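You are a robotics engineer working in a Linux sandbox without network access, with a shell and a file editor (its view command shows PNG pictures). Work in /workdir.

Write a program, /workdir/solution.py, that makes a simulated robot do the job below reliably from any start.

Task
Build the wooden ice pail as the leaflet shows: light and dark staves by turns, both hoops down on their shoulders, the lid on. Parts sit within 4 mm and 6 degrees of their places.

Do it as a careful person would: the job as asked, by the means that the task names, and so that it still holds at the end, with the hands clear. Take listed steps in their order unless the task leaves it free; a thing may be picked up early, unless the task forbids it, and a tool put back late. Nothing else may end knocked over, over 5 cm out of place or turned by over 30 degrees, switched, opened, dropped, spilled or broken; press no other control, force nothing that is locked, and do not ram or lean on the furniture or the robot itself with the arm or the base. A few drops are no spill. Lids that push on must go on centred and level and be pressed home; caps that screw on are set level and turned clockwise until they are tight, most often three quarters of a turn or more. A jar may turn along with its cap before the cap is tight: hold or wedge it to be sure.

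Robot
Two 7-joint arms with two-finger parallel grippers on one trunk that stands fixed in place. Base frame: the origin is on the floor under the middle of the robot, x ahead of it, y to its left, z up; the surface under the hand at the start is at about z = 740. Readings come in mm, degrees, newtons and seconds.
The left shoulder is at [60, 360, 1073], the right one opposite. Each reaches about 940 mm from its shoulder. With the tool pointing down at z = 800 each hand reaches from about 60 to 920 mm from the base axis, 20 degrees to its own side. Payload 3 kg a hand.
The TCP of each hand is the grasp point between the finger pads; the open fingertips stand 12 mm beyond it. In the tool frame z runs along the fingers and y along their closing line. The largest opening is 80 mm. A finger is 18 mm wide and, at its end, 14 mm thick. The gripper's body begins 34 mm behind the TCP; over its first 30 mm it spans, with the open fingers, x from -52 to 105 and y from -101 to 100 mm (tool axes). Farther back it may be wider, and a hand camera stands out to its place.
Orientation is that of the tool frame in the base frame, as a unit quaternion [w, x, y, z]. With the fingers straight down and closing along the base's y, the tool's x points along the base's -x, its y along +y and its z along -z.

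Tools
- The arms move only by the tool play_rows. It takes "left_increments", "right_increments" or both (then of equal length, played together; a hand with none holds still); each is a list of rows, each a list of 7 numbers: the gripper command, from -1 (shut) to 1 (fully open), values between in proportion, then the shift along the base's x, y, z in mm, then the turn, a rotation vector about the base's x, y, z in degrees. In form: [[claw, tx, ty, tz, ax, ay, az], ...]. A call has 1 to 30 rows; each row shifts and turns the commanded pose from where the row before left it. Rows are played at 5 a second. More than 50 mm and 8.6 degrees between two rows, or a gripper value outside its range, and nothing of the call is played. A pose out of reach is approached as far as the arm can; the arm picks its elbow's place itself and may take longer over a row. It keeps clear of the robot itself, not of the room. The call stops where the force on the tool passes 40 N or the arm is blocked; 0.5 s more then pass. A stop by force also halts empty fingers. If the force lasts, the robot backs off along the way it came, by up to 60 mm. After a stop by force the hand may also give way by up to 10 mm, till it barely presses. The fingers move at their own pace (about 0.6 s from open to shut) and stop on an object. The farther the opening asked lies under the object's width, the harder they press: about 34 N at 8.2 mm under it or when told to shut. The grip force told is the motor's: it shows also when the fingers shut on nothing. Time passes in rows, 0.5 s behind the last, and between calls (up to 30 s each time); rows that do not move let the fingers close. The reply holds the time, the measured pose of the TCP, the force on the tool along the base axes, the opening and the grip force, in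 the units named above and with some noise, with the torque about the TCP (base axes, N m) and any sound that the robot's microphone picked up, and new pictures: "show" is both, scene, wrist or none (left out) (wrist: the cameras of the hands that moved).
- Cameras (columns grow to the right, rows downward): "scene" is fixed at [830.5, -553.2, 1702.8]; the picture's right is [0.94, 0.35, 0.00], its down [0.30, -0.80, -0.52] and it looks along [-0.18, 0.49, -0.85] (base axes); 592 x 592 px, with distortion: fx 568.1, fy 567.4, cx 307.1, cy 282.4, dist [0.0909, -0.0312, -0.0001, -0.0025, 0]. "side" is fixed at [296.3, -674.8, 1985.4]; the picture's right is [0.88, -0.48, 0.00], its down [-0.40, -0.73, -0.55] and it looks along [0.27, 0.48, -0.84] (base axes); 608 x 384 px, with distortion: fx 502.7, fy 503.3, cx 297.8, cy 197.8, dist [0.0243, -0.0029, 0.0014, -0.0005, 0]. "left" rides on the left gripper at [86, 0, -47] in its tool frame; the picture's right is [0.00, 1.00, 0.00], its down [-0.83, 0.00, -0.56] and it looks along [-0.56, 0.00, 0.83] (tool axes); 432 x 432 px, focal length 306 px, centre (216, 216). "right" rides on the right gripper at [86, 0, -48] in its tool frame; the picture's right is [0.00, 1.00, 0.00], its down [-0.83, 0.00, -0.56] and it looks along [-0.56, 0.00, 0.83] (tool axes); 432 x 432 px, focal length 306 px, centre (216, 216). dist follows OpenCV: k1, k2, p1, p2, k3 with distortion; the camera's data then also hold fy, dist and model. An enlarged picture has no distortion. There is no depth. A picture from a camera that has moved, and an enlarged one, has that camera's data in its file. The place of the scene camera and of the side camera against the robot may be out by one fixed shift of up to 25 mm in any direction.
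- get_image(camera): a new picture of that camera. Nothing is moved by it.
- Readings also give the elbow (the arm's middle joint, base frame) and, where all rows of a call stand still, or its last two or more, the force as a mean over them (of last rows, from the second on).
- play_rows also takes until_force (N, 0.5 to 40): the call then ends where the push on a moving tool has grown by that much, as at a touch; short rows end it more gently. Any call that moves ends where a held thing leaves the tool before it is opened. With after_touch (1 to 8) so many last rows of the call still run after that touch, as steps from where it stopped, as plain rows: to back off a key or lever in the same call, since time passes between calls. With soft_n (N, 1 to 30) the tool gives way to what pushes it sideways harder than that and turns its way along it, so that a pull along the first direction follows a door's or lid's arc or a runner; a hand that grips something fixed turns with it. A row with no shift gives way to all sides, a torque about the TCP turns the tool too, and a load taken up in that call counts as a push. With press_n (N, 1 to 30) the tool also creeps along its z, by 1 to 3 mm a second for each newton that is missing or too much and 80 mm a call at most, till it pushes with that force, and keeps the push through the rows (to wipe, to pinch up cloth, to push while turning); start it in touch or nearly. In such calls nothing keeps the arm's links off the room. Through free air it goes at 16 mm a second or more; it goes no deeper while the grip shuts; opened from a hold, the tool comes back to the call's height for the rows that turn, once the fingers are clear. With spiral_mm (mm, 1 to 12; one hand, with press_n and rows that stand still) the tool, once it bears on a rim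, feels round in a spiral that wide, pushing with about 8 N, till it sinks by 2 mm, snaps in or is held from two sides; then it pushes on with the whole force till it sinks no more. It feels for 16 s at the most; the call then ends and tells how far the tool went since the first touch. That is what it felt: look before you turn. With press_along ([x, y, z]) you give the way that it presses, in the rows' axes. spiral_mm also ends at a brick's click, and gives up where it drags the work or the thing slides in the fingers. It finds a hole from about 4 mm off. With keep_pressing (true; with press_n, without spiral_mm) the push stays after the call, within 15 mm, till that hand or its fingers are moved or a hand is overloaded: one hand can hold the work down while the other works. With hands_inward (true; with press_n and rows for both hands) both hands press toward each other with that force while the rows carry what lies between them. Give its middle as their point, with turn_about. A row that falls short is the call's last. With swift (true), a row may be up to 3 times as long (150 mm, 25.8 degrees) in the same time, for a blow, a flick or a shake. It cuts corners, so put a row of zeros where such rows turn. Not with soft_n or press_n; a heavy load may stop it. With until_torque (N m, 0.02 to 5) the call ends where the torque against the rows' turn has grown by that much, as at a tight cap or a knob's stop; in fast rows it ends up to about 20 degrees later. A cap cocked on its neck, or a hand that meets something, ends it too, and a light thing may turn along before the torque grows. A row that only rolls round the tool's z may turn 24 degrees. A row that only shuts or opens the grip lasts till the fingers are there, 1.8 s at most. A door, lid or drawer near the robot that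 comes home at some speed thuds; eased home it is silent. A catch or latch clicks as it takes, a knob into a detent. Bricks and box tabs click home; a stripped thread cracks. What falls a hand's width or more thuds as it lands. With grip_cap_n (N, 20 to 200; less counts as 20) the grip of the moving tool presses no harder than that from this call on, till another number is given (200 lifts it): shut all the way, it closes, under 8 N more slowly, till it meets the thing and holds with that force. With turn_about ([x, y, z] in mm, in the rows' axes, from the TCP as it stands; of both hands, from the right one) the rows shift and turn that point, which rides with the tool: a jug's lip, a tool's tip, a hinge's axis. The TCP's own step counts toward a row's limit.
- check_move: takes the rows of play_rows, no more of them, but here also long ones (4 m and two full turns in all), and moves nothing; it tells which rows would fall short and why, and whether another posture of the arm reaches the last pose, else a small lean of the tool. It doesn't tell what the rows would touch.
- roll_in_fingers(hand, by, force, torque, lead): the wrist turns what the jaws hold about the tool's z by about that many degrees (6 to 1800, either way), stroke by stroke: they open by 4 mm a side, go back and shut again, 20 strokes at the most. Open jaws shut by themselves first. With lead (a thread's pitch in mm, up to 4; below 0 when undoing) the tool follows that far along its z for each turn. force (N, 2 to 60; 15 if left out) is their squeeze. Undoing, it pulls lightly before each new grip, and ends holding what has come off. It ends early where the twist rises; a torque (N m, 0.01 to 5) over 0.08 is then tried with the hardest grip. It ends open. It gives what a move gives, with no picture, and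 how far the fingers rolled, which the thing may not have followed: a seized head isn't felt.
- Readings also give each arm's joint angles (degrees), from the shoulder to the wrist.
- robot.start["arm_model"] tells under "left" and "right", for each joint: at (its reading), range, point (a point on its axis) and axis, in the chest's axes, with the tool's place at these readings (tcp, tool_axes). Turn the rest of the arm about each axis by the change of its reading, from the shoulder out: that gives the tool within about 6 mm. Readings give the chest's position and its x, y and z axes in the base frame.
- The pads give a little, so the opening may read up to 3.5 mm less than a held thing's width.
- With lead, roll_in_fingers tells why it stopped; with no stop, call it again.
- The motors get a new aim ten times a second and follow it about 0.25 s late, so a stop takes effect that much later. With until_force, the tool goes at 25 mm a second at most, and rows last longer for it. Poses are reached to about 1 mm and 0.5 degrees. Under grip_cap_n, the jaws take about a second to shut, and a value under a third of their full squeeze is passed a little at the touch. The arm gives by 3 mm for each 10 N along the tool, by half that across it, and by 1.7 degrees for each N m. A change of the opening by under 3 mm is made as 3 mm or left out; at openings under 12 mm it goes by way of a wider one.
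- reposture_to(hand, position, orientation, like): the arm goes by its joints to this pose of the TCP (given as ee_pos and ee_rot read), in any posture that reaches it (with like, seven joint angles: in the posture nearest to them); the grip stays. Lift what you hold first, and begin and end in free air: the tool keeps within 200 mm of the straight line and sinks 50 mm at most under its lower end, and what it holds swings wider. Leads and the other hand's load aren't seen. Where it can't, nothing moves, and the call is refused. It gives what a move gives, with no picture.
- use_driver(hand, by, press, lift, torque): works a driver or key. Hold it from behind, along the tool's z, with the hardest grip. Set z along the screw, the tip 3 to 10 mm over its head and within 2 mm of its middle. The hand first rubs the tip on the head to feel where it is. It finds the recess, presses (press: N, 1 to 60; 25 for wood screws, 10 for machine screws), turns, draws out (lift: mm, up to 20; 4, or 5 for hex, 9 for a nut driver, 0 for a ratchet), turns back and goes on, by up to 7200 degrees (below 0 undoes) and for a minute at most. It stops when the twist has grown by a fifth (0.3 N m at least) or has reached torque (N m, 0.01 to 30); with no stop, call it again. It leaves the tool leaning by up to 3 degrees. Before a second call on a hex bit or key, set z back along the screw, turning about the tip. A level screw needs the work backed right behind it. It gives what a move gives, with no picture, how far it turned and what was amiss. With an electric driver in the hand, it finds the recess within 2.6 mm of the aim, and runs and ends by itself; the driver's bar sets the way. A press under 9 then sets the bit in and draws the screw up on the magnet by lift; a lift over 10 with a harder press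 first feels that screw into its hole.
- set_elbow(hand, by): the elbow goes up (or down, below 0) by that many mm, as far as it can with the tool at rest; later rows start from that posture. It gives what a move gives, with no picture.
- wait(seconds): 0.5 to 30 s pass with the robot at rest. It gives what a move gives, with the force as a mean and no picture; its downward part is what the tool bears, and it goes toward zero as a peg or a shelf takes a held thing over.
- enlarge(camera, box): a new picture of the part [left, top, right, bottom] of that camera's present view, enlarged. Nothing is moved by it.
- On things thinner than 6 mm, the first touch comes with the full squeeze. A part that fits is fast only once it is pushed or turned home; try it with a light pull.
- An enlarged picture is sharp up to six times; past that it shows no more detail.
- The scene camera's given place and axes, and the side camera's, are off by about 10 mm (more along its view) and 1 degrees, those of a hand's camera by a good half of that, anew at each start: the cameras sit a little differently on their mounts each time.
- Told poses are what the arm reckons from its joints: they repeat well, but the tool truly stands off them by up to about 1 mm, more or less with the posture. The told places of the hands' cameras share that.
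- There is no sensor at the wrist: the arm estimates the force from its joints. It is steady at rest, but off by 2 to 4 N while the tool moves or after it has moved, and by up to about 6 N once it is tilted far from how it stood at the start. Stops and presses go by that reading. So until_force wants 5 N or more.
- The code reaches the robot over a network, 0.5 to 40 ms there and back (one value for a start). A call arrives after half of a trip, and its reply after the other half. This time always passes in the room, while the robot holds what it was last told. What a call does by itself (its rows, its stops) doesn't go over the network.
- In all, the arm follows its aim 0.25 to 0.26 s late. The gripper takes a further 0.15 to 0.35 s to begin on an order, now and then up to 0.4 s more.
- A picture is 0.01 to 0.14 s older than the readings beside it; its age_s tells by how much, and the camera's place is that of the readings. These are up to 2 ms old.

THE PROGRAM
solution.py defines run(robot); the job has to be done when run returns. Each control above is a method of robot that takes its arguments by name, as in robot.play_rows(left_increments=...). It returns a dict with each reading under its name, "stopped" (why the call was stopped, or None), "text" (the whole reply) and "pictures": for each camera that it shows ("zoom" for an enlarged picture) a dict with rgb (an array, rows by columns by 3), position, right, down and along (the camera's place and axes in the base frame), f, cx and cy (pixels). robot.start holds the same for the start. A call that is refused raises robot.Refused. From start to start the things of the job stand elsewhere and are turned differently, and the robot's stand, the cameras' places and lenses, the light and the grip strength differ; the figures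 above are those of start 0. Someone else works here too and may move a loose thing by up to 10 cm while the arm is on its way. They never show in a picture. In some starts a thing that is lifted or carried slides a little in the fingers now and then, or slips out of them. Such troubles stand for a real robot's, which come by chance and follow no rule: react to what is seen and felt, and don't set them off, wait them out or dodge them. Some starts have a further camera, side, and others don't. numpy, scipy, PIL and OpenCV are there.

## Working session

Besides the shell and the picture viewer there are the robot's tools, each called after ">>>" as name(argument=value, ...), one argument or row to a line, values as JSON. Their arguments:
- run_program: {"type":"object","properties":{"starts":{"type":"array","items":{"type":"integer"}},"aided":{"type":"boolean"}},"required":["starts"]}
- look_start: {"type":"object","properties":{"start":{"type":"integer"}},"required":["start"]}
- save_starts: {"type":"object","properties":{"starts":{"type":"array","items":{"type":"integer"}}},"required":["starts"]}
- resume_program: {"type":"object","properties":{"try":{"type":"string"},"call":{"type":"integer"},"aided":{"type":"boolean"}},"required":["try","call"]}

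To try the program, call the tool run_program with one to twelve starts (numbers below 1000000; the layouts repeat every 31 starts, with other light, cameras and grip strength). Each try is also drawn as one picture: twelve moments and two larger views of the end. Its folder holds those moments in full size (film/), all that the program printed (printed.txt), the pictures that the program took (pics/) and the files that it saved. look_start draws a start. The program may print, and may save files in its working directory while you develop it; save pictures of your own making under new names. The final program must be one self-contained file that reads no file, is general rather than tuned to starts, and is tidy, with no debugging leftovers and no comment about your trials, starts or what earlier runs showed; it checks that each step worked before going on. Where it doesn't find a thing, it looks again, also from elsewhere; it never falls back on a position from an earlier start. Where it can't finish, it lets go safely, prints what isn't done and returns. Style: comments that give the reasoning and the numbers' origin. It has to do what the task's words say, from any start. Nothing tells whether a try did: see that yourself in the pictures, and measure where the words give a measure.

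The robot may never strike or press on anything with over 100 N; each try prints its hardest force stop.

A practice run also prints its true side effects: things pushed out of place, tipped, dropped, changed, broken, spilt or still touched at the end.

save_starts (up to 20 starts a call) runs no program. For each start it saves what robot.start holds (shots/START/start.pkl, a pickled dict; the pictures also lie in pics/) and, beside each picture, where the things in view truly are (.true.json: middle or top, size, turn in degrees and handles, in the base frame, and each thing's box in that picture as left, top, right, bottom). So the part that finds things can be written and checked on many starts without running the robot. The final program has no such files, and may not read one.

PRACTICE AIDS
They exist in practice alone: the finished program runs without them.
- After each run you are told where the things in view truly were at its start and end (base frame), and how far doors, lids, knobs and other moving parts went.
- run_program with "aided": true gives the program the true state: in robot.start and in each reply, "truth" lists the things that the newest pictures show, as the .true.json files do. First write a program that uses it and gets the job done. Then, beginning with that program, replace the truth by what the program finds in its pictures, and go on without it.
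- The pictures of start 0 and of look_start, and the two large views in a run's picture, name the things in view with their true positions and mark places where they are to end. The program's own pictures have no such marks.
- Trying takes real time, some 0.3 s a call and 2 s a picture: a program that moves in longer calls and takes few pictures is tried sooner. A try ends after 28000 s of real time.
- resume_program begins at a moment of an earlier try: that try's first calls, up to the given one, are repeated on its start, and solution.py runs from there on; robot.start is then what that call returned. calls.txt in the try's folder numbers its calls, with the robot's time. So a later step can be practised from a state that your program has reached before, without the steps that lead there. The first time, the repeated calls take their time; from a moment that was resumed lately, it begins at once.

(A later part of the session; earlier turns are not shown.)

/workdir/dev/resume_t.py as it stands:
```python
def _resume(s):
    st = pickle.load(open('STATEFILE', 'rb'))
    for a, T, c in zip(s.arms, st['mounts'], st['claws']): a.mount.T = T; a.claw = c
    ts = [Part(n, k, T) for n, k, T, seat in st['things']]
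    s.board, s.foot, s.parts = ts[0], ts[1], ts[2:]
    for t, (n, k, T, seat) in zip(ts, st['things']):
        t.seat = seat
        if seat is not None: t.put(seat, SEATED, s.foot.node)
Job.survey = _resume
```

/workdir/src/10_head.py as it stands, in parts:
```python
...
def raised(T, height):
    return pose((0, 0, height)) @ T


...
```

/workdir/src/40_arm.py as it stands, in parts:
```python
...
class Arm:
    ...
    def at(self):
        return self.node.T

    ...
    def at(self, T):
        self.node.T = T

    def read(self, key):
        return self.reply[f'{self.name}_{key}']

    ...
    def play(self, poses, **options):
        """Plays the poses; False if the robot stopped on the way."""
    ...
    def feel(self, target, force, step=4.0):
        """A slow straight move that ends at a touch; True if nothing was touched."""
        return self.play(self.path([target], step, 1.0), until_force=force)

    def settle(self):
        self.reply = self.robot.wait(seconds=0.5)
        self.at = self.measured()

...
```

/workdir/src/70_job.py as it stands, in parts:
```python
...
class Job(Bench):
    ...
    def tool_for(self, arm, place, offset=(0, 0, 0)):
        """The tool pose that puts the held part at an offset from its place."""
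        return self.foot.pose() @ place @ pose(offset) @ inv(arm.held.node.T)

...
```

```bash
cd /workdir; cat src/70_job.py; cat dev/hooks.py; cat mk.sh rs.sh
```

```text
# ---------------------------------------------------------------- the job

ORDER = ('light stave', 'dark stave', 'black hoop', 'brass hoop', 'liner', 'drain plate', 'lid')
LOOK_HEIGHT = 75.0      # from this far above a grip, the part is in the middle of the picture


def way_in(kind):
    """Offsets from a part's seat (in its own axes): where it is measured above the pail, and
    where it is lined up once more, just short of the tightest place."""
    if kind == 'stave':
        # 6 mm further out, its bevelled sides clear the neighbours by 2.3 mm.
        return (6, 0, STAVE_HEIGHT + 12), (6, 0, FOOT_TOP - GROOVE_FLOOR + 5)
    if kind == 'black hoop':        # it has to pass the upper shoulder, with 0.6 mm to spare
        return (0, 0, STAVE_HEIGHT - LOWER_SHOULDER + 8), (0, 0, UPPER_SHOULDER - LOWER_SHOULDER + 4)
    depth = {'brass hoop': STAVE_HEIGHT - UPPER_SHOULDER, 'liner': PAIL_TOP - FOOT_TOP,
             'drain plate': LINER_HEIGHT - LINER_FLOOR, 'lid': LID_PLUG}[kind]
    return (0, 0, depth + 16), (0, 0, depth + 4)


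class Job(Bench):
    # ---- choosing how to do it

    def gap(self, T, opening, part, part_pose, rises=(0, 12, 28, 50, 80)):
        """The hand's least clearance on its way straight down to T, where it grips the part."""
        fingers = finger_boxes(opening)
        others = self.cloud([t for t in self.things() if t is not part])
        others = others[norm(others[:, :2] - T[:2, 3], axis=1) < 260]
        gaps = [box_gap(BODY_BOXES, apply(inv(T) @ part_pose, part.shape.cloud))]
        gaps += [box_gap(np.vstack([fingers, BODY_BOXES]), apply(inv(raised(T, rise)), others)) for rise in rises]
        body = apply(inv(self.board.pose()) @ T, np.vstack([grid(*zip(*box)) for box in BODY_BOXES]))
        # The leaflet leans back at about 45 degrees from 200 mm behind the board's middle.
        return min(*gaps, body[:, 2].min(), 0.7 * (body[:, 2] - body[:, 0] + 200).min())

    def strain(self, arm, T, height):
        """How near its limits the arm is at T and straight above it; infinite if beyond them."""
        stretch = max(arm.stretch(T), arm.stretch(raised(T, height - T[2, 3])))
        room = arm.roll_room(T)
        if stretch > STRETCH_LIMIT + 6 or room < 0:
            return np.inf
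        return 0.6 * max(0.0, stretch - 680) + 0.5 * max(0.0, 40 - room)

    def plan(self, part, places):
        """The arm, grip and place that leave the most reach and room."""
        _, coming, leaving = JAWS[part.kind]
        rest, foot = part.pose(), self.foot.pose()
        top = self.cloud(self.things())[:, 2].max() + 14
        options = []
        for arm, (grip, dislike) in itertools.product(self.arms, grips(part.kind)):
            pick, height = rest @ grip, top + grip[2, 3]
            across = max(0.0, arm.side * (rest[1, 3] - foot[1, 3]))     # into the other arm's half
            cost = dislike + self.strain(arm, pick, height) + 0.1 * across
            for place in places if cost < np.inf else []:
                put = foot @ place @ grip
                twist = abs(arm.angles(put)[0] - arm.angles(pick)[0])
                options.append((cost + self.strain(arm, put, height) + 0.02 * twist, arm, grip, place, height))
        best, gaps = (np.inf, None), {}
        for cost, arm, grip, place, height in sorted(options, key=lambda option: option[0]):
            if cost >= best[0]:
                break
            pick, put = rest @ grip, foot @ place @ grip
            if id(grip) not in gaps:
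                gaps[id(grip)] = self.gap(pick, coming, part, rest)
            gap = gaps[id(grip)] if gaps[id(grip)] < 1 else min(gaps[id(grip)], self.gap(put, leaving, part, foot @ place))
            cost += 2.0 * max(0.0, 6 - gap)
            if gap >= 1 and cost < best[0]:
                self.make_way(arm)
                if arm.can_follow(arm.route(arm.aim, pick, height) + arm.route(pick, put, height)):
                    best = (cost, (arm, grip, place))
        return best

    def work_place(self, arm):
        """Where the foot should stand for every slot to be in reach, and can be slid to."""
        foot = self.foot.pose()
        tools = np.array([[seat @ grip for grip, dislike in grips('stave') if dislike < 6]
                          for seat in seats('stave', np.arange(8) * 45)])
        others = self.cloud([t for t in self.things() if t not in self.pail() and t is not arm.held])
        options = []
        for x, y, turn in grid(np.arange(-160, 1, 8), span(48, 8), span(25, 5)):
            T = pose((x, y, 0)) @ foot @ turned('z', turn)
            at = np.array([T @ tools, raised(T, STAVE_HEIGHT) @ tools])
            # Light slots have even numbers, and each colour is served by the arm on its side.
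            worst = max(self.arm_for(name).stretch(at[:, k::2]).max(0).min(1).max()
                        for k, name in enumerate(('light stave', 'dark stave')))
            options.append((max(worst, 688.0) + 0.04 * np.hypot(x, y) + 0.08 * abs(turn), T))
        for _, T in sorted(options, key=lambda option: option[0]):
            way = arm.between(foot @ pose(R=DOWN), T @ pose(R=DOWN), 15.0, 90.0)
            # The foot's corners reach out 75 mm.
            if all(norm(others[:, :2] - W[:2, 3], axis=1).min() > 83 for W in way):
                tool = T @ inv(foot) @ arm.aim
                if self.gap(tool, 20, arm.held, tool @ arm.held.node.T) > 3 and arm.can_follow([tool]):
                    return T
        return foot

    def arm_for(self, name):
        places = [p.middle() for p in self.parts if p.name == name]
        return min(self.arms, key=lambda arm: norm(np.mean(places, axis=0) - arm.shoulder))

    # ---- handling one part

    def holds(self, arm):
        """Whether the opening fits the held part; the pads give by up to 3.5 mm."""
        width = JAWS[arm.held.kind][0]
        return max(width - 3.8, 1.0) < arm.width() < width + 2.5

    def reach_for(self, part, places):
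        """Brings open fingers down round a part; returns the arm and the place it is meant for."""
        for _ in range(4):
            planned, views = part.pose(), []
            _, chosen = self.plan(part, places)
            if not chosen:
                raise Setback(f'no way to bring the {part.name} to its place')
            arm, grip, place = chosen
            above = planned @ grip
            above = raised(above, max(LOOK_HEIGHT, self.safe_height(arm, above) - above[2, 3]))
            # Someone may have moved it, so it is measured again: from 45 mm aside, where a
            # stave shows its face, and from just above.
            aside = min((above @ pose((0, y, 0)) for y in (45, -45)), key=arm.stretch)
            self.travel(arm, aside)
            arm.jaws(JAWS[part.kind][1])
            for rise in (30.0, 0.0):
                if not self.look_at(arm, part, views):
                    raise Setback(f'the {part.name} is not where it was')
                if max(misfit(part.kind, planned, part.pose())) > 6:
                    break
                if rise:
                    arm.move(part.pose() @ inv(planned) @ above)
                if not arm.feel(raised(part.pose() @ grip, rise), 10, 5.0):
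                    raise Setback(f'the hand met something on its way down to the {part.name}')
            else:
                return arm, place
        raise Setback(f'the {part.name} keeps moving')

    def lift(self, arm, part):
        """Shuts the fingers on a part, lifts it clear and sees how it hangs."""
        arm.jaws(0)
        arm.held = part
        part.put(inv(arm.at) @ part.pose(), GRIPPED, arm.node)
        if not self.holds(arm):
            raise Setback(f'the fingers missed the {part.name}')
        if not arm.feel(raised(arm.aim, 18), 15, 3.0):
            raise Setback(f'the {part.name} did not come up: {arm.stopped}')
        arm.move(raised(arm.aim, self.safe_height(arm, arm.aim) - arm.aim[2, 3]), step=25.0)
        arm.settle()
        if not (self.holds(arm) and self.see_held(arm, [arm.picture(self.cloud([part]), 18)])):
            raise Setback(f'the {part.name} is not seen in the fingers')

    def tool_for(self, arm, place, offset=(0, 0, 0)):
        """The tool pose that puts the held part at an offset from its place."""
        return self.foot.pose() @ place @ pose(offset) @ inv(arm.held.node.T)

    def measure(self, arm, held_too):
        """Measures the pail from the working hand, and perhaps the held part against it."""
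        part = arm.held
        arm.settle()
        if not self.holds(arm):
            raise Setback(f'the {part.name} has slipped out')
        points = self.cloud(self.pail() + [part])
        views = [arm.picture(points, 6)]
        if not self.see_pail(views[0]):
            raise Setback('the pail is not where it was')
        if held_too:
            views += filter(None, [self.watch(arm, points)])
            if not self.see_held(arm, views):
                raise Setback(f'the {part.name} is not seen in the fingers')

    def lower(self, arm, place):
        """Brings the held part down from above the pail; True if it comes to bear at its seat's height."""
        kind = arm.held.kind
        high, low = way_in(kind)
        self.measure(arm, True)
        arm.move(self.tool_for(arm, place, high))
        if not arm.feel(self.tool_for(arm, place, low), 8, 5.0):
            return False
        # Low down, a stave is hidden by its neighbours, and only the pail can be measured.
        self.measure(arm, kind != 'stave')
        if not all(arm.feel(self.tool_for(arm, place, offset), 8, 1.5) for offset in (low, (0, 0, low[2]))):
            return False
        # Slowly past the mouth and onto the seat, where a touch is to be expected.
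        height = low[2]
        for stop, step in ((height - 10, 1.5), (3.0, 5.0), (-4.0, 1.0)):
            if stop < height and not arm.feel(self.tool_for(arm, place, (0, 0, stop)), 7, step):
                return abs(arm.at[2, 3] - self.tool_for(arm, place)[2, 3]) < 1.8
            height = min(height, stop)
        return False

    def slide_pail(self, arm, place):
        """Draws the foot into easy reach by the stave that stands in its groove."""
        target = self.work_place(arm)
        for _ in range(3):
            if max(misfit('foot', target, self.foot.pose())) < 4:
                return
            arm.feel(self.tool_for(arm, place, (0, 0, 1.5)), 15, 1.5)
            arm.feel(target @ place @ pose((0, 0, 1.5)) @ inv(arm.held.node.T), 15, 3.0)
            self.foot.put(arm.held.pose() @ inv(place), STANDING)
            self.measure(arm, False)
            # The foot trails a little, so the stave is stood straight in it again.
            arm.feel(self.tool_for(arm, place, (0, 0, 1.5)), 8, 1.5)
            arm.feel(self.tool_for(arm, place, (0, 0, -4)), 7, 1.0)

    def let_go(self, arm):
        part = arm.held
        part.put(part.pose(), LOOSE)
        arm.held = None
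        arm.jaws(JAWS[part.kind][2])
        arm.feel(raised(arm.aim, 25), 10, 5.0)

    def inspect(self, part, place):
        """Looks at the pail from both sides; True if the part is in its place."""
        for arm in self.arms:
            self.park(arm)
        points = self.cloud(self.pail() + [part])
        self.arms[0].settle()
        views = [self.arms[0].picture(points, 10)]
        if not self.see_pail(views[0]):
            raise Setback('the pail is not where it was')
        views += filter(None, [self.watch(self.arms[0], points)])
        part.put(place, GRIPPED, self.foot.node)
        rivals = scan(views, part.shape, [part.pose()], grid(span(6, 1.5), span(6, 1.5), np.arange(0, 50, 1.5)), 1.5,
                      [t for t in self.things() if t is not part])
        score = self.refit(views, part, rivals, GRIPPED)
        off, angle = misfit(part.kind, place, part.node.T)
        if score > SURE and off < 2.5 and angle < 3.0:
            part.seat = place
            return True
        part.put(part.pose(), LOOSE)
        return False

    def add(self, part, places):
        """Puts one part on the pail."""
        arm, place = self.reach_for(part, places)
        self.lift(arm, part)
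        high = way_in(part.kind)[0]
        self.travel(arm, self.tool_for(arm, place, high))
        for _ in range(3):
            if self.lower(arm, place):
                break
            arm.feel(raised(arm.aim, self.tool_for(arm, place, high)[2, 3] - arm.aim[2, 3]), 15, 5.0)
        else:
            raise Setback(f'the {part.name} does not go in')
        if len(self.pail()) == 1:
            self.slide_pail(arm, place)
        self.let_go(arm)
        if not self.inspect(part, place):
            raise Setback(f'the {part.name} is not seen in its place')

    # ---- the leaflet's steps

    def free_seats(self, part):
        """The places that the leaflet leaves for a part."""
        taken = {p.name: [] for p in self.parts}
        for p in self.pail()[1:]:
            taken[p.name].append(heading(p.seat[:3, 0]))
        if part.kind == 'stave':
            turns = 90 * np.arange(4) + (45 if part.name == 'dark stave' else 0)
            turns = [t for t in turns if all(abs(wrap(t - u)) > 1 for u in taken[part.name])]
        elif part.kind == 'black hoop':         # lugs over light staves
            turns = (0, 90, 180, 270)
        elif part.kind == 'brass hoop':         # lugs over the black hoop's
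            turns = taken['black hoop'][0] + np.array([0, 180])
        else:
            turns = np.arange(0, 360, 30)
        return seats(part.kind, turns)

    def build(self):
        self.survey()
        for name in ORDER:
            while True:
                loose = [p for p in self.parts if p.name == name and p.seat is None]
                if not loose:
                    break
                part = min(loose, key=lambda p: norm(p.middle() - self.foot.middle()))
                self.add(part, self.free_seats(part))


def run(robot):
    job = Job(robot)
    try:
        job.build()
    except Setback as setback:
        print('Not finished:', setback)


# ======== DEV HOOKS ========
import pickle, time as _time, traceback, os, functools
np.set_printoptions(precision=2, suppress=True, linewidth=170)
_T0 = _time.time(); _LOG = open('log.txt', 'w'); _N = [0]; _J = [None]; _DEPTH = [0]
def note(*a):
    r = _J[0].arms[0].robot
    print(f'[{r.n:4d} t{r.t:6.1f}]' + ' ' * _DEPTH[0], *a, file=_LOG, flush=True)
class Rec:
    def __init__(s, r): s.r = r; s.start = r.start; s.Refused = r.Refused; s.n = 0; s.t = 0; s.truth = None; s.pics = []; s.elbow = 0; s.relbow = 0
    def __getattr__(s, n):
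        f = getattr(s.r, n)
        def g(**k):
            s.n += 1
            try: o = f(**k)
            except s.Refused as e: note('REFUSED', n, str(e)[:300]); raise
            s.t = o.get('time', s.t) or s.t
            if 'left_elbow' in o: s.elbow = max(s.elbow, o['left_elbow'][1]); s.relbow = min(s.relbow, o['right_elbow'][1])
            if o.get('truth'): s.truth = o['truth']
            if n in ('get_image', 'enlarge'): s.pics.append((s.n, list(o['pictures'].values())[0]))
            if o.get('stopped'):
                h = 'left' if 'left_increments' in k else 'right'
                note('STOP', o['stopped'][10:75], o.get(h + '_contact_force'), o.get(h + '_ee_pos'), 'w', o.get(h + '_grip_width'), *([o.get(h + '_elbow'), o.get(h + '_joint angles')] if 'asked' not in o['stopped'] else []), [l for l in o['text'].split('\n') if 'sound' in l or 'heard' in l])
            elif n == 'check_move' and 'every row' not in o['text']: note('check', o['text'][:200].replace('\n', ' '))
            elif 'text' in o and n == 'play_rows':
                ex = [l for l in o['text'].split('\n') if any(w in l for w in ('sound', 'heard', 'short'))]
                if ex: note('TEXT', ex)
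            return o
        return g
_CASES = []
def _overlay(view, things, others, tag, n):
    j = _J[0]; r = j.arms[0].robot; arm = [a for a in j.arms if a.mount is view.mount][0]
    _CASES.append(dict(n=n, tag=tag, pic=view.index, tool=view.tool.T.copy(), mount=view.mount.T.copy(), arm=arm.name, width=arm.width(), subject=j.things().index(things[0]),
                       things=[(t.name, t.kind, t.pose().copy(), t.seat) for t in j.things()]))
    k = 1.5
    im = cv2.resize(view.rgb, None, fx=k, fy=k, interpolation=cv2.INTER_CUBIC)
    for t in things:
        e = view.edges_of(t, others)
        if len(e[0]) < 3: continue
        m = Match(view, t, e, 2, 1)
        u = view.pixels(apply(inv(view.camera()) @ t.pose(), e[0]))
        for p, h in zip(u, m.hits):
            cv2.circle(im, tuple(int(round(v * 16)) for v in (p + 0.5) * k - 0.5), 14, (0, 255, 0) if h else (255, 0, 0), -1, cv2.LINE_AA, 4)
    cv2.imwrite(f'o{n:04d}_{tag}.jpg', im[::-1, ::-1, ::-1], [cv2.IMWRITE_JPEG_QUALITY, 85])
def _v(T): return to_vector(T)
def _wrap(cls, name, after=None, before=None):
    if not hasattr(cls, name): return
    f = getattr(cls, name)
    @functools.wraps(f)
    def g(self, *a, **k):
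        if before: before(self, *a, **k)
        _DEPTH[0] += 1
        try: r = f(self, *a, **k)
        except Setback as e:
            if not getattr(e, 'noted', 0): note('SETBACK in', name, e, _sups()); e.noted = 1; _flush(_J[0], _J[0].things(), 'fail') if _J[0].things() else 0
            raise
        finally: _DEPTH[0] -= 1
        if after: after(self, r, *a, **k)
        return r
    setattr(cls, name, g)
_last = {}
_pic = Arm.picture
def _picture(self, *a, **k):
    v = _pic(self, *a, **k); v.index = len(self.robot.pics) - 1; _last.setdefault('views', []).append((self.robot.n, v)); return v
Arm.picture = _picture
_sup = support
def support(*a, **k):
    r = _sup(*a, **k); _last.setdefault('sup', []).append(round(float(r), 2)); return r
def _sups():
    s = _last.pop('sup', []); return s if len(s) < 9 else s[:4] + ['..'] + s[-4:]
def _after_measure(s, r, arm, held_too):
    p = arm.held; place = _last['place']
    note('meas', held_too, 'off', _v(inv(s.foot.pose() @ place) @ p.pose()), 'inhand', _v(p.node.T @ inv(_last['grip0'])), 'foot', _v(s.foot.pose())[[0, 1, 2, 5]], _sups(), 'F', arm.read('contact_force'))
    _flush(s, [p] + s.pail(), 'meas')
def _flush(s, things, tag):
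    for n, v in _last.pop('views', []): _overlay(v, things, s.things(), tag, n)
def _after_look(s, r, arm, part, views):
    note('look', part.name, r, _v(part.pose()), _sups())
    _flush(s, [part], 'look')
def _after_lift(s, r, arm, part):
    note('took', part.name, 'w', arm.width(), 'f', arm.read('finger_force'), 'inhand', _v(part.node.T @ inv(_last['grip0'])), _sups(), 'F', arm.read('contact_force'))
    _flush(s, [part], 'took')
def _after_inspect(s, r, part, place):
    note('inspect', part.name, r, _v(inv(s.foot.pose() @ place) @ part.pose()), 'foot', _v(s.foot.pose())[[0, 1, 2, 5]], _sups())
    _flush(s, [part] + [p for p in s.pail() if p is not part], 'insp')
def _after_lower(s, r, arm, place):
    note('lower', r, 'off', _v(inv(s.foot.pose() @ place) @ arm.held.pose()), 'F', arm.read('contact_force'), arm.read('wrist_torque'))
def _after_plan(s, r, part, places):
    if not r[1]: note('plan none'); return
    arm, grip, place = r[1][:3]; _last['grip0'] = inv(grip); _last['place'] = place
    pick, put = part.pose() @ grip, s.foot.pose() @ place @ grip
    note('plan', part.name, arm.name, 'cost %.1f' % r[0], 'slot %.0f' % heading(place[:3, 0]), 'yaw %.0f>%.0f' % (arm.angles(pick)[0], arm.angles(put)[0]), 'tilt %.0f' % -arm.angles(put)[1][1], 'stretch %.0f %.0f' % (arm.stretch(pick), arm.stretch(put)))
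def _after_survey(s, r):
    for t in s.things(): note(t.name, _v(t.pose()))
    _flush(s, s.things(), 'survey')
def _checkpoint(s, part, places):
    robots = [a.robot for a in s.arms]; replies = [a.reply for a in s.arms]
    for a in s.arms: a.robot = a.reply = None
    state = {'mounts': [a.mount.T for a in s.arms], 'claws': [a.claw for a in s.arms], 'things': [(t.name, t.kind, t.node.T, t.seat) for t in s.things()]}
    for a, r, q in zip(s.arms, robots, replies): a.robot, a.reply = r, q
    pickle.dump(state, open(f'state{robots[0].n:04d}.pkl', 'wb'))
    note('=== add', part.name)
_wrap(Job, 'measure', _after_measure); _wrap(Job, 'look_at', _after_look); _wrap(Job, 'lift', _after_lift); _wrap(Job, 'inspect', _after_inspect); _wrap(Job, 'reach_for'); _wrap(Job, 'plan', _after_plan)
_wrap(Job, 'survey', _after_survey); _wrap(Job, 'add', None, _checkpoint)
_wrap(Job, 'calibrate', lambda s, r: note('calib', r, [_v(inv(TOLD_MOUNT) @ a.mount.T) for a in s.arms], _v(s.foot.pose()), _sups()))
_wrap(Job, 'find_foot', lambda s, r, v: note('foot', r and _v(r.pose()), _sups()))
_wrap(Job, 'find_board', lambda s, r, v: note('board', r and _v(r.pose()), _sups()))
_wrap(Job, 'find_staves', lambda s, r, v: note('staves', r, _sups()))
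_wrap(Job, 'find', lambda s, r, p, *a, **k: note('find', p.name, r, _v(p.pose()), sorted(_last.pop('sup', []))[::-1][:6]))
_wrap(Job, 'lower', _after_lower)
_wrap(Arm, 'reposture', lambda s, r, *a: _last.setdefault(s.name, note('parked', r, s.read('joint angles'), s.read('elbow')) or 1) if s.name not in _last or not r else 0)
_wrap(Job, 'work_place', lambda s, r, *a: note('work place', _v(r), 'from', _v(s.foot.pose())))
_init = Job.__init__
def _job_init(self, robot):
    _J[0] = self; _init(self, robot)
Job.__init__ = _job_init
_run = run
def run(robot):
    r = Rec(robot)
    try: _run(r)
    except Exception: traceback.print_exc(); note(traceback.format_exc())
    finally:
        pickle.dump(r.pics, open('pics.pkl', 'wb')); pickle.dump(_CASES, open('cases.pkl', 'wb'))
        print('calls', r.n, 'pics', len(r.pics), 'robot time', r.t, 'real %.0f' % (_time.time() - _T0), 'cpu %.0f' % _time.process_time(), 'elbows', r.elbow, r.relbow)
#!/bin/bash
cd /workdir
if [ "$1" = final ]; then cat src/[0-9]*.py > solution.py; else cat src/[0-9]*.py dev/hooks.py $@ > solution.py; fi
python -m pyflakes solution.py 2>/dev/null; python -c "import solution" ; rm -f log.txt
#!/bin/bash
# rs.sh RUN CALL [extra]
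cd /workdir; f=$(printf "/workdir/runs/$1/state%04d.pkl" $2)
python - "$f" <<'PY'
import sys,pickle,base64
b=base64.b64encode(open(sys.argv[1],'rb').read()).decode()
s=open('/workdir/dev/resume_t.py').read().replace("pickle.load(open('STATEFILE', 'rb'))",f"pickle.loads(__import__('base64').b64decode('{b}'))")
open('/workdir/dev/resume.py','w').write(s)
PY
./mk.sh dev/resume.py $3
```

```bash
cd /workdir; cat src/60_bench.py
```

```text
# ------------------------------------------------------ seeing the work place

PARKED_JOINTS = (0, -25, 0, 135, 0, 90, -35)


class Bench:
    """Both arms, and what is known of the things in front of them."""

    def __init__(self, robot):
        self.arms = [Arm(robot, 'left'), Arm(robot, 'right')]
        self.board, self.foot, self.parts = None, None, []

    def other(self, arm):
        return self.arms[arm is self.arms[0]]

    def things(self):
        return [t for t in [self.board, self.foot] + self.parts if t]

    def pail(self):
        return [self.foot] + [p for p in self.parts if p.seat is not None]

    def cloud(self, things):
        return np.vstack([apply(t.pose(), t.shape.cloud) for t in things] + [np.zeros((0, 3))])

    # ---- moving about

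    def safe_height(self, arm, T):
        """The TCP's height at which the hand and its load pass over everything."""
        held = [p for p in self.parts if any(a.held is p for a in self.arms)]
        # Before the survey, nothing is taller than a stave.
        top = max(BOARD_Z + STAVE_HEIGHT, *self.cloud([t for t in self.things() if t not in held])[:, 2], 0)
        own = np.vstack([grid(*zip(*box)) for box in np.vstack([finger_boxes(80), BODY_BOXES])])
        if arm.held:
            own = np.vstack([own, apply(arm.held.node.T, arm.held.shape.cloud)])
        return top + 14 - (own @ T[2, :3]).min()

    def travel(self, arm, T):
        """Takes a hand to a pose over the tops of all things."""
        self.make_way(arm)
        if norm(T[:2, 3] - arm.aim[:2, 3]) < 6 and norm(to_vector(inv(T) @ arm.aim)[3:]) < 3:
            arm.move(T)
        else:
            arm.move(*arm.route(arm.aim, T, max(self.safe_height(arm, arm.aim), self.safe_height(arm, T))))

    def park(self, arm):
        """Draws a hand back out of the other one's way, with its camera on the pail.  It goes there
        into its natural posture: left to itself the elbow wanders outwards as the wrist turns."""
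        middle = self.foot.pose()[1, 3] if self.foot else 0.0
        T = pose((500, np.clip(middle, -90, 90) - 330 * arm.side, 1090), tool_axes(40 * arm.side, 28))
        if norm(T[:3, 3] - arm.aim[:3, 3]) > 45 or norm(to_vector(inv(T) @ arm.aim)[3:]) > 5:
            clear = raised(arm.aim, max(0.0, self.safe_height(arm, arm.aim) - arm.aim[2, 3]))
            # A move by the joints may sink 50 mm on its way.
            high = raised(clear, max(0.0, self.safe_height(arm, clear) + 50 - clear[2, 3]))
            arm.move(clear, arm.within_reach(high))
            if not arm.reposture(T, PARKED_JOINTS):
                arm.move(*arm.route(arm.aim, T, high[2, 3]))
        if not arm.held:
            arm.jaws(80)        # wide open, the fingers are out of the picture's middle

    def make_way(self, arm):
        self.park(self.other(arm))

    def view_from(self, arm, point, distance, yaw, tilt, points=None, margin=10.0):
        """A picture of a point; yaw counts from the arm's own heading."""
        T = arm.camera_pose(point, distance, heading(point - arm.shoulder) + yaw, tilt)
        self.travel(arm, arm.within_reach(raised(T, max(0.0, self.safe_height(arm, T) - T[2, 3]))))
        arm.settle()
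        return arm.picture(points, margin)

    def overview(self, aside=0.0):
        """Two pictures from each hand, which together show the board and the table round it."""
        views = []
        for arm in self.arms:
            for x, y, z, tilt in ((560, 230, 1080, 0), (724, 250, 1056, -20)):
                self.travel(arm, arm.within_reach(pose((x, (aside - y) * arm.side, z), tool_axes(0, tilt))))
                arm.settle()
                views.append(arm.picture())
        return views

    # ---- finding things

    def try_poses(self, views, thing, poses, doubt):
        """Fits a thing from each pose, and leaves it at the fit that the pictures support best."""
        others = [t for t in self.things() if t is not thing]
        best = (0.0, thing.pose())
        for T in poses:
            thing.put(T, doubt)
            best = max(best, (support(fit([(v, thing) for v in views], [thing.node], others)), thing.pose()),
                       key=lambda entry: entry[0])
        thing.put(best[1], doubt)
        return best[0]

    def calibrate(self):
        """Finds how the cameras really sit on the hands, from views of the foot from all round.
        The board's height is known, and that fixes what turning the hand can't."""
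        foot, views, matches = self.foot, [], []
        for arm in self.arms:
            for distance, yaw, tilt in ((270, -65, 10), (330, 0, 0), (290, 0, 22), (270, 65, 10)):
                views.append(self.view_from(arm, foot.middle(), distance, yaw, tilt, self.cloud([foot]), 25))
        for view in views:
            # Each picture is first fitted by itself, since its camera may be 10 mm off.
            T = search([view], foot.shape, [foot.pose() @ turned('z', a) for a in span(8, 4)], (27, 27), 3)[0]
            alone = Thing('foot', foot.shape, Node(T, (10, 10, 10, 1, 1, 5)))
            found = fit([(view, alone)], [alone.node])
            if support(found) > SURE:
                found[0].thing = foot
                matches += found
        views = [m.view for m in matches]
        if any(sum(v.mount is arm.mount for v in views) < 3 for arm in self.arms):
            return False
        foot.node.believe(STANDING)
        nodes = [foot.node] + [arm.mount for arm in self.arms] + [v.tool for v in views]
        adjust(matches, nodes, 100, 5)
        fit([(v, foot) for v in views], nodes, schedule=NARROW)
        # Had the foot been moved between the pictures, the fit would have to shift the hands.
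        if max(norm(v.tool.T[:3, 3] - v.told[:3, 3]) for v in views) < 1.2:
            return True
        for arm in self.arms:
            arm.mount.T = arm.mount.prior.copy()
        return False

    def find_foot(self, views):
        foot = Part('foot', 'foot', np.eye(4))
        poses = [pose((760, 0, BOARD_Z), rot('z', a)) for a in np.arange(0, 45, 7.5)]
        scores = []
        for T in search(views, foot.shape, poses, (190, 255), 8, count=4):
            # The cameras aren't calibrated yet, so each picture gets a fit of its own.
            each = [Thing('foot', foot.shape, Node(T, (10, 10, 10, 1, 1, 5))) for _ in views]
            scores.append((support(fit(list(zip(views, each)), [t.node for t in each])), T))
        score, T = max(scores, key=lambda entry: entry[0])
        # The foot looks the same every 45 degrees; slot 0 is the one nearest to 20 degrees left of ahead.
        foot.put(pose(T[:3, 3], rot('z', 20 + wrap(heading(T[:3, 0]) - 20, 45))), STANDING)
        return foot if score > SURE else None

    def find_board(self, views):
        board = Part('board', 'board', np.eye(4))
        poses = [pose((760, 0, BOARD_Z), rot('z', a)) for a in span(7, 1)]
        poses = search(views, board.shape, poses, (128, 190), 6, count=3)
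        return board if self.try_poses(views, board, poses, STANDING) > SURE - 0.1 else None

    def find(self, part, views, centre, half):
        """Searches an area of the table for a part at rest; True if it is surely found."""
        others = [t for t in self.things() if t is not part]
        turns = {'stave': np.arange(0, 360, 12)}.get(part.kind, [0] if is_round(part.kind) else np.arange(0, 45, 7.5))
        poses = [pose((*centre[:2], BOARD_Z), rot('z', a)) for a in turns]
        poses = search(views, part.shape, poses, half, 6, count=12)
        # No part stands where another one does.
        poses = [T for T in poses if all(norm((apply(T, part.shape.middle) - t.middle())[:2]) > 25
                                         for t in others if t is not self.board)][:4]
        if part.kind.endswith('hoop'):          # the search goes by the octagon; the lugs tell the rest
            poses = [T @ turned('z', a) for T in poses for a in (0, 45, 90, 135)]
        before = part.pose()
        if self.try_poses(views, part, poses, LOOSE) > SURE:
            return True
        part.put(before, LOOSE)
        return False

    def find_staves(self, views):
        """The staves start in the board's holders; the four that look brightest are the light ones."""
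        staves = [Part('stave', 'stave', self.board.pose() @ pose(h + (6.5, 0, 0), rot('z', 180))) for h in HOLDERS]
        self.parts += staves
        for stave in staves:
            if self.try_poses(views, stave, [stave.pose()], STANDING) < SURE:
                if not self.find(stave, views, stave.middle(), (130, 130)):
                    return False
        shades = []
        for stave in staves:
            # Each picture is exposed by itself, so a stave is compared with the board in the same one.
            pairs = [(v.colour(stave, self.things()), v.colour(self.board, self.things())) for v in views]
            shades.append(np.mean([a[1] / b[1] for a, b in pairs if a is not None and b is not None]))
        for rank, k in enumerate(np.argsort(shades)):
            staves[k].name = 'dark stave' if rank < 4 else 'light stave'
        return True

    def find_rest(self, views):
        for kind in ('liner', 'lid', 'drain plate', 'brass hoop', 'black hoop'):
            part = Part(kind, kind, np.eye(4))
            if not self.find(part, views, self.board.pose()[:3, 3], (255, 520)):
                return False
            self.parts.append(part)
        return True

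    def survey(self):
        """Finds everything, looking again from other places if something is missed."""
        calibrated = False
        for aside in (0, 70, -50, 120):
            self.board, self.parts = None, []
            views = self.overview(aside)
            self.foot = self.find_foot(views)
            calibrated = calibrated or (self.foot and self.calibrate())
            if self.foot and calibrated:
                self.board = self.find_board(views)
                if self.board and self.find_staves(views) and self.find_rest(views):
                    return
        raise Setback('the parts were not all found')

    # ---- looking closely

    def refit(self, views, part, rivals, doubt, margin=0.06):
        """Fits a part from where it is believed to be and from rival poses (base frame).  A rival
        has to be better by a margin.  Returns the support of the fit that is kept."""
        node, others = part.node, [t for t in self.things() if t is not part]
        back = inv(node.parent.world()) if node.parent else np.eye(4)
        believed, fits = node.T.copy(), []
        for k, T in enumerate([believed] + [back @ T for T in rivals]):
            if all(max(misfit(part.kind, T, U)) > 1.5 for _, _, U in fits):
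                node.believe(doubt, T)
                score = support(fit([(v, part) for v in views], [node], others))
                fits.append((score - margin * (k > 0), score, node.T.copy()))
        _, score, T = max(fits, key=lambda entry: entry[0])
        if is_round(part.kind):         # its turn about its axis can't be seen, and is kept
            T = T @ turned('z', heading((inv(T) @ believed)[:3, 0]))
        node.believe(doubt, T if score > SURE else believed)
        return score

    def look_at(self, arm, part, views):
        """Adds a picture to the views of a part at rest, and measures it; False if it isn't there."""
        arm.settle()
        views.append(arm.picture(self.cloud([part]), 18))
        others = [t for t in self.things() if t is not part]
        poses = [part.pose() @ turned('z', a) for a in ([0] if is_round(part.kind) else span(12, 3))]
        if self.refit(views, part, search(views, part.shape, poses, (16, 16), 2, others), KNOWN) < SURE:
            return False
        return support(pair_up([(views[-1], part)], others, 2, 1)) > SURE - 0.08

    def see_held(self, arm, views):
        """Measures how the held part sits in the fingers; False if it can't be made out."""
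        part = arm.held
        # Between flat pads a part can slide along them and turn about the closing line.
        shifts = grid(span(9, 1.5), [0], span(12, 1.5)) @ arm.at[:3, :3].T
        poses = [arm.at @ turned('y', turn) @ part.node.T for turn in span(30, 1.5)]
        rivals = scan(views, part.shape, poses, shifts, 1.5, [t for t in self.things() if t is not part], 2)
        return self.refit(views, part, rivals, GRIPPED) > SURE

    def see_pail(self, view):
        """Measures where the pail stands; False if it can't be made out."""
        pail, node = self.pail(), self.foot.node
        believed = node.T.copy()

        def fit_from(T):
            node.believe(STANDING, pose((*T[:2, 3], BOARD_Z), rot('z', heading(T[:3, 0]))))
            for part in pail[1:]:
                part.put(part.seat, SEATED, node)
            score = support(fit([(view, p) for p in pail], [p.node for p in pail], self.things()))
            return score, [p.node.T.copy() for p in pail]

        best = fit_from(believed)
        rivals = search([view], joined(pail), [believed @ turned('z', a) for a in span(12, 3)], (20, 20), 2,
                        [t for t in self.things() if t not in pail])
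        if max(misfit('foot', rivals[0], node.T)) > 3:
            rival = fit_from(rivals[0])
            best = rival if rival[0] > best[0] + 0.04 else best
        for part, T in zip(pail, best[1]):
            part.node.T = T
        if best[0] < SURE - 0.08:
            node.T = believed
        return best[0] >= SURE - 0.08

    def watch(self, arm, points):
        """A picture from the parked hand while arm works.  The two arms' reckonings differ by a
        millimetre or two, so the pail is used to line the picture up; None if that fails."""
        view = self.other(arm).picture(points, 10)
        view.hands.append(Thing('hand', hand_shape(np.vstack([finger_boxes(arm.width()), BODY_BOXES])), arm.node))
        pail, camera = self.pail(), view.camera()
        shifts = grid(span(6, 1), span(6, 1), [0]) @ camera[:3, :3].T
        T = scan([view], joined(pail), [self.foot.pose()], shifts, 1.0, [t for t in self.things() if t not in pail])[0]
        view.tool.believe((1.5, 1.5, 1.5, 0.15, 0.15, 0.15), self.foot.pose() @ inv(T) @ view.told)
        matches = fit([(view, p) for p in pail], [view.tool], self.things(), NARROW)
        return view if support(matches) > SURE - 0.08 else None
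```

```bash
cd /workdir; cat src/30_vision.py
```

```text
# ------------------------------------------------------------------ vision

# The hand camera in the tool frame as the robot tells it (x right, y down, z along the view).
TOLD_MOUNT = pose((85.9, 0, -47.7), rot('y', -34.22) @ rot('z', 90))
PICTURE, FOCAL = 432, 305.8
# How far a tool may truly stand off its told pose: shifts, then turns.
TOOL_DOUBT = (0.7, 0.7, 0.7, 0.12, 0.12, 0.12)
# Search width and tolerance in pixels for each round of a fit.
WIDE = ((14, 8), (10, 5), (6, 3), (4, 2), (3, 1.5), (2, 1))
NARROW = WIDE[2:]
TURNS = 12                      # edge directions that a search tells apart


class Node:
    """A pose relative to a parent (None: the base frame), and what is believed of it beforehand."""

    def __init__(self, T, doubt=TOOL_DOUBT, parent=None):
        self.parent = parent
        self.believe(doubt, T)

    def believe(self, doubt, T=None):
        self.T = (self.T if T is None else T).copy()
        self.prior, self.doubt = self.T.copy(), np.array(doubt, float)

    def chain(self):
        return (self.parent.chain() if self.parent else []) + [self]

    def world(self):
        return self.parent.world() @ self.T if self.parent else self.T


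class Thing:
    """A shape at a pose."""

    def __init__(self, name, shape, node=None):
        self.name, self.shape, self.node = name, shape, node

    def pose(self):
        return self.node.world()

    def middle(self):
        return apply(self.pose(), self.shape.middle)


class View:
    """A hand camera's picture.  tool is the hand's pose when it was taken and
    mount the camera's pose on the hand; a fit may adjust both."""

    def __init__(self, picture, mount):
        axes = Rotation.from_matrix(np.array([picture[k] for k in ('right', 'down', 'along')]).T)
        self.told = pose(picture['position'], axes.as_matrix()) @ inv(TOLD_MOUNT)
        self.tool, self.mount = Node(self.told), mount
        self.rgb, self.f = picture['rgb'], picture['f']
        self.centre = np.array([picture['cx'], picture['cy']]) - 0.5
        # The root evens out the grain between bright and dark faces.
        self.image = cv2.GaussianBlur(np.sqrt(self.rgb.astype(np.float32) + 10), (0, 0), 0.7)
        self.hands = []         # the robot's hands, which hide things in this picture
        self.maps = {}

    def camera(self):
        return self.tool.world() @ self.mount.T

    def pixels(self, X):
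        return self.f * X[..., :2] / np.maximum(X[..., 2:], 1.0) + self.centre

    def across(self, X, D):
        """Unit normals in the picture of edges along D at X, and their pixels per mm."""
        t = D[:, :2] - X[:, :2] / X[:, 2:] * D[:, 2:]
        length = norm(t, axis=1) + 1e-9
        return np.c_[-t[:, 1], t[:, 0]] / length[:, None], length * self.f / X[:, 2]

    def unhidden(self, points, others):
        """Which points (base frame) are hidden neither by others nor by the fingers."""
        eye = self.camera()[:3, 3]
        seen = np.ones(len(points), bool)
        for other in list(others) + self.hands:
            if seen.any():
                back = inv(other.pose())
                seen[seen] = ~other.shape.hides(apply(back, eye), apply(back, points[seen]))
        return seen

    def shows(self, points, others=()):
        """Which points are in the picture and not hidden."""
        X = apply(inv(self.camera()), points)
        u = self.pixels(X)
        seen = (X[:, 2] > 20) & (u > 4).all(1) & (u < PICTURE - 5).all(1)
        seen[seen] = self.unhidden(points[seen], others)
        return seen

    def edges_of(self, thing, others):
        """The thing's edge points, tangents and lengths that this picture should show."""
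        T = thing.pose()
        P, D, L = thing.shape.outline(apply(inv(T), self.camera()[:3, 3]))
        seen = self.shows(apply(T, P), [o for o in others if o is not thing])
        return P[seen], D[seen], L[seen]

    def nearest_edges(self, u, normals, width, tolerance):
        """Along each normal: the offset of the likeliest edge, and its strength (0: none)."""
        steps = np.arange(-width - 1, width + 1.01, 0.5)
        along = np.c_[normals[:, 1], -normals[:, 0]]
        profile = 0
        for k in (-2, -1, 0, 1, 2):
            at = (u[:, None] + steps[None, :, None] * normals[:, None] + k * along[:, None]).astype(np.float32)
            profile = profile + cv2.remap(self.image, at[..., 0], at[..., 1], cv2.INTER_CUBIC,
                                          borderMode=cv2.BORDER_REPLICATE) / 5
        slope = norm(profile[:, 2:] - profile[:, :-2], axis=2)
        steps = steps[2:-2]
        a, b, c = slope[:, :-2], slope[:, 1:-1], slope[:, 2:]
        peak = (b > a) & (b >= c) & (b > 0.14)          # grain alone stays under this
        best = (peak * np.sqrt(b) * np.exp(-0.5 * (steps / tolerance) ** 2)).argmax(1)
        a, b, c, peak = (v[np.arange(len(u)), best] for v in (a, b, c, peak))
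        return steps[best] + 0.25 * (a - c) / np.minimum(a - 2 * b + c, -1e-6), b * peak

    def edge_maps(self, spread):
        """For each edge direction, how much more edge lies within spread pixels than is usual there."""
        if spread not in self.maps:
            gx, gy = (cv2.Sobel(self.image, cv2.CV_32F, *d) / 8 for d in ((1, 0), (0, 1)))
            c, s = (cv2.GaussianBlur(m.sum(2), (0, 0), 0.8) for m in (gx * gx - gy * gy, 2 * gx * gy))
            power = np.hypot(c, s)
            strength = power / (power + max(0.03, 8 * np.median(power)))
            angle = np.arctan2(s, c) / 2
            disc = cv2.getStructuringElement(cv2.MORPH_ELLIPSE, (2 * spread - 1,) * 2)
            maps = np.array([cv2.GaussianBlur(cv2.dilate(strength * np.cos(angle - k * np.pi / TURNS) ** 16, disc),
                                              (0, 0), 0.5 * spread) for k in range(TURNS)], np.float32)
            self.maps[spread] = maps - 0.7 * cv2.GaussianBlur(maps.mean(0), (0, 0), 4.0 * spread)
        return self.maps[spread]

    def scan(self, shape, T, shifts, step, others):
        """Edge evidence for the shape at T moved by each shift (base frame), which lie step mm
        apart, and the length of edge in pixels that it rests on."""
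        camera = self.camera()
        A = inv(camera) @ T
        middle = apply(A, shape.middle)
        slack = self.f * (shape.radius + norm(shifts, axis=1).max()) / max(middle[2], 1.0)
        if middle[2] < 40 or abs(self.pixels(middle) - PICTURE / 2).max() > PICTURE / 2 + slack:
            return 0.0, 0.0
        P, D, L = shape.outline(inv(A)[:3, 3])
        X = apply(A, P)
        keep = np.flatnonzero((X[:, 2] > 20) & self.unhidden(apply(T, P), others))
        if len(keep) < 8:
            return 0.0, 0.0
        every = len(keep) // 140 + 1
        X, D, L = X[keep[::every]], D[keep[::every]], L[keep[::every]] * every
        normals, scale = self.across(X, D @ A[:3, :3].T)
        turn = np.round(np.arctan2(normals[:, 1], normals[:, 0]) * TURNS / np.pi).astype(int) % TURNS
        maps = self.edge_maps(int(np.clip(round(0.6 * step * self.f / np.median(X[:, 2])), 1, 8)))
        u = self.pixels(X.astype(np.float32) + (shifts @ camera[:3, :3]).astype(np.float32)[:, None])
        u = np.rint(u).astype(np.int32)
        inside = ((u >= 0) & (u < PICTURE)).all(2)
        u *= inside[..., None]
        return (maps[turn, u[..., 1], u[..., 0]] * inside) @ (L * scale), inside @ (L * scale)

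    def colour(self, thing, others):
        """The median colour of the thing's faces, or None if too little of them shows."""
        T, camera = thing.pose(), self.camera()
        paint = thing.shape.paint
        paint = apply(T, paint[~thing.shape.hides(apply(inv(T), camera[:3, 3]), paint)])
        paint = paint[self.shows(paint, [o for o in others if o is not thing])]
        if len(paint) < 4:
            return None
        u = np.rint(self.pixels(apply(inv(camera), paint))).astype(int)
        return np.median(self.rgb[u[:, 1], u[:, 0]], axis=0) + 1.0


def scan(views, shape, poses, shifts, step, others=(), count=1):
    """Tries each pose at each shift; returns the best-scoring places, each well apart from the better ones."""
    found = []
    for T in poses:
        sums, lengths = zip(*[v.scan(shape, T, shifts, step, others) for v in views])
        # The added length keeps a few edges at a picture's border from scoring well.
        scores = sum(sums, np.zeros(len(shifts))) / (sum(lengths) + 250.0)
        found.append((scores.max(), pose(shifts[scores.argmax()]) @ T))
    best = []
    for _, T in sorted(found, key=lambda entry: -entry[0]):
        if len(best) < count and all(norm(T[:3, 3] - U[:3, 3]) > 2.5 * step for U in best):
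            best.append(T)
    return best


def search(views, shape, poses, half, step, others=(), count=1):
    """Scans over the table, up to half (x, y) from each pose."""
    # What shows of a shape changes with its place, so a wide area is taken tile by tile.
    tiles = np.ceil(np.array(half) / 65.0).astype(int)
    reach = np.array(half) / tiles
    middles = grid(*[(2 * np.arange(n) - n + 1) * r for n, r in zip(tiles, reach)], [0])
    return scan(views, shape, [pose(m) @ T for m in middles for T in poses],
                grid(span(reach[0], step), span(reach[1], step), [0]), step, others, count)


class Match:
    """A thing's edge points in one view, paired with edges found in the picture."""

    def __init__(self, view, thing, edges, width, tolerance):
        self.view, self.thing = view, thing
        P, D, L = edges
        A = inv(view.camera()) @ thing.pose()
        X = apply(A, P)
        u = view.pixels(X)
        self.normals, scale = view.across(X, D @ A[:3, :3].T)
        offsets, strength = view.nearest_edges(u, self.normals, width, tolerance)
        self.points, self.found = P, u + offsets[:, None] * self.normals
        # Points that crowd together in the picture tell no more than one of them does.
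        self.share = np.minimum(1.0, L * scale / 6)
        self.weights = np.minimum(1.0, strength / 0.6) * self.share
        self.hits = (strength > 0) & (abs(offsets) < 1.3)
        self.marks = np.minimum(1.0, strength / 0.5) * np.exp(-0.5 * (offsets / np.hypot(0.8, 0.15 * scale)) ** 2)

    def linearise(self, index):
        """Residuals in pixels, and their derivatives by the nodes in index."""
        view, camera = self.view, self.view.camera()
        W = apply(self.thing.pose(), self.points)
        X = apply(inv(camera), W)
        residuals = ((view.pixels(X) - self.found) * self.normals).sum(1)
        slope = np.c_[self.normals, -(self.normals * X[:, :2]).sum(1) / X[:, 2]] * (view.f / X[:, 2:])
        slope = slope @ camera[:3, :3].T
        frames = [(n, n.world(), 1) for n in self.thing.node.chain()]
        frames += [(n, n.world(), -1) for n in view.tool.chain()] + [(view.mount, camera, -1)]
        J = np.zeros((len(W), 6 * len(index)))
        for node, F, sign in frames:
            if node in index:
                g = slope @ F[:3, :3]
                k = 6 * index[node]
                J[:, k:k + 6] += sign * np.c_[g, np.radians(np.cross(apply(inv(F), W), g))]
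        return residuals, J


def adjust(matches, nodes, tolerance, rounds=3):
    """Gauss-Newton steps on the nodes; residuals well over tolerance count for little."""
    index = {node: k for k, node in enumerate(nodes)}
    stiffness = np.concatenate([n.doubt for n in nodes]) ** -2.0
    for _ in range(rounds):
        H = np.diag(stiffness)
        b = stiffness * np.concatenate([to_vector(inv(n.prior) @ n.T) for n in nodes])
        for match in matches:
            r, J = match.linearise(index)
            # Neighbouring points err together, so each is credited with 1 px, not its own 0.2 px.
            w = match.weights / (1 + (r / (0.5 * tolerance)) ** 2)
            H += J.T @ (J * w[:, None])
            b += J.T @ (w * r)
        for node, d in zip(nodes, np.linalg.solve(H, -b).reshape(-1, 6)):
            node.T = node.T @ from_vector(d)


def pair_up(pairs, others, width, tolerance, cache=None):
    cache = {} if cache is None else cache
    for view, thing in pairs:
        if (view, thing) not in cache:
            cache[view, thing] = view.edges_of(thing, others)
    return [Match(v, t, cache[v, t], width, tolerance) for v, t in pairs if len(cache[v, t][0]) >= 3]


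def fit(pairs, nodes, others=(), schedule=WIDE):
    """Moves the nodes till each (view, thing) pair's edges lie on the picture's; returns the matches."""
    cache = {}
    for k, (width, tolerance) in enumerate(schedule):
        if k == 2:
            cache = {}          # what is hidden may have changed with the first, large steps
        adjust(pair_up(pairs, others, width, tolerance, cache), nodes, tolerance)
    return pair_up(pairs, others, 2, 1, cache)


def support(matches, thing=None):
    """The share of a thing's expected edges that the pictures really show."""
    mine = [m for m in matches if thing is None or m.thing is thing]
    return sum((m.share * m.marks).sum() for m in mine) / (sum(m.share.sum() for m in mine) + 3.0)
```

```bash
cd /workdir; grep -h parked runs/014_start*/log.txt; python - <<'E'
import re
p='src/70_job.py'; s=open(p).read()
old=s[s.index("        height = low[2]\n        for stop, step"):s.index("    def slide_pail")]
new='''        height = low[2]
        for stop, step in ((height - 10, 1.5), (3.0, 5.0), (-5.0, 1.0)):
            if stop < height and not arm.feel(self.tool_for(arm, place, (0, 0, stop)), 7, step):
                break
            height = min(height, stop)
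        arm.ease()
        return abs(arm.at[2, 3] - self.tool_for(arm, place)[2, 3]) < 1.8

'''
s=s.replace(old,new)
s=s.replace("            arm.feel(self.tool_for(arm, place, (0, 0, -4)), 7, 1.0)\n","            arm.feel(self.tool_for(arm, place, (0, 0, -3)), 7, 1.0)\n            arm.ease()\n")
open(p,'w').write(s)
p='src/40_arm.py'; s=open(p).read()
s=s.replace("    def settle(self):",'''    def ease(self):
        """Takes the push off a hand that bears down on something, so that it won't drop as it lets go."""
        if self.at[2, 3] - self.aim[2, 3] > 1.5:
            self.play([raised(self.aim, self.at[2, 3] - self.aim[2, 3] - 1.0)])

    def settle(self):''')
open(p,'w').write(s)
E
./mk.sh
```

```text
[   1 t   2.7]  parked True [-22.0, -30.7, 20.7, 150.2, 42.8, 44.8, -69.6] [-16.8, -297.0, 1383.9]
[   8 t  11.6]  parked True [-22.7, -30.7, 21.1, 150.0, 43.1, 45.6, -69.9] [-16.1, 296.1, 1384.0]
[   1 t   3.0]  parked True [-22.0, -30.6, 20.6, 150.1, 42.9, 45.1, -69.9] [-16.9, -298.2, 1384.1]
[   8 t  12.5]  parked True [-25.7, -31.4, 23.8, 150.0, 45.4, 46.3, -71.4] [-16.1, 286.0, 1381.8]
```

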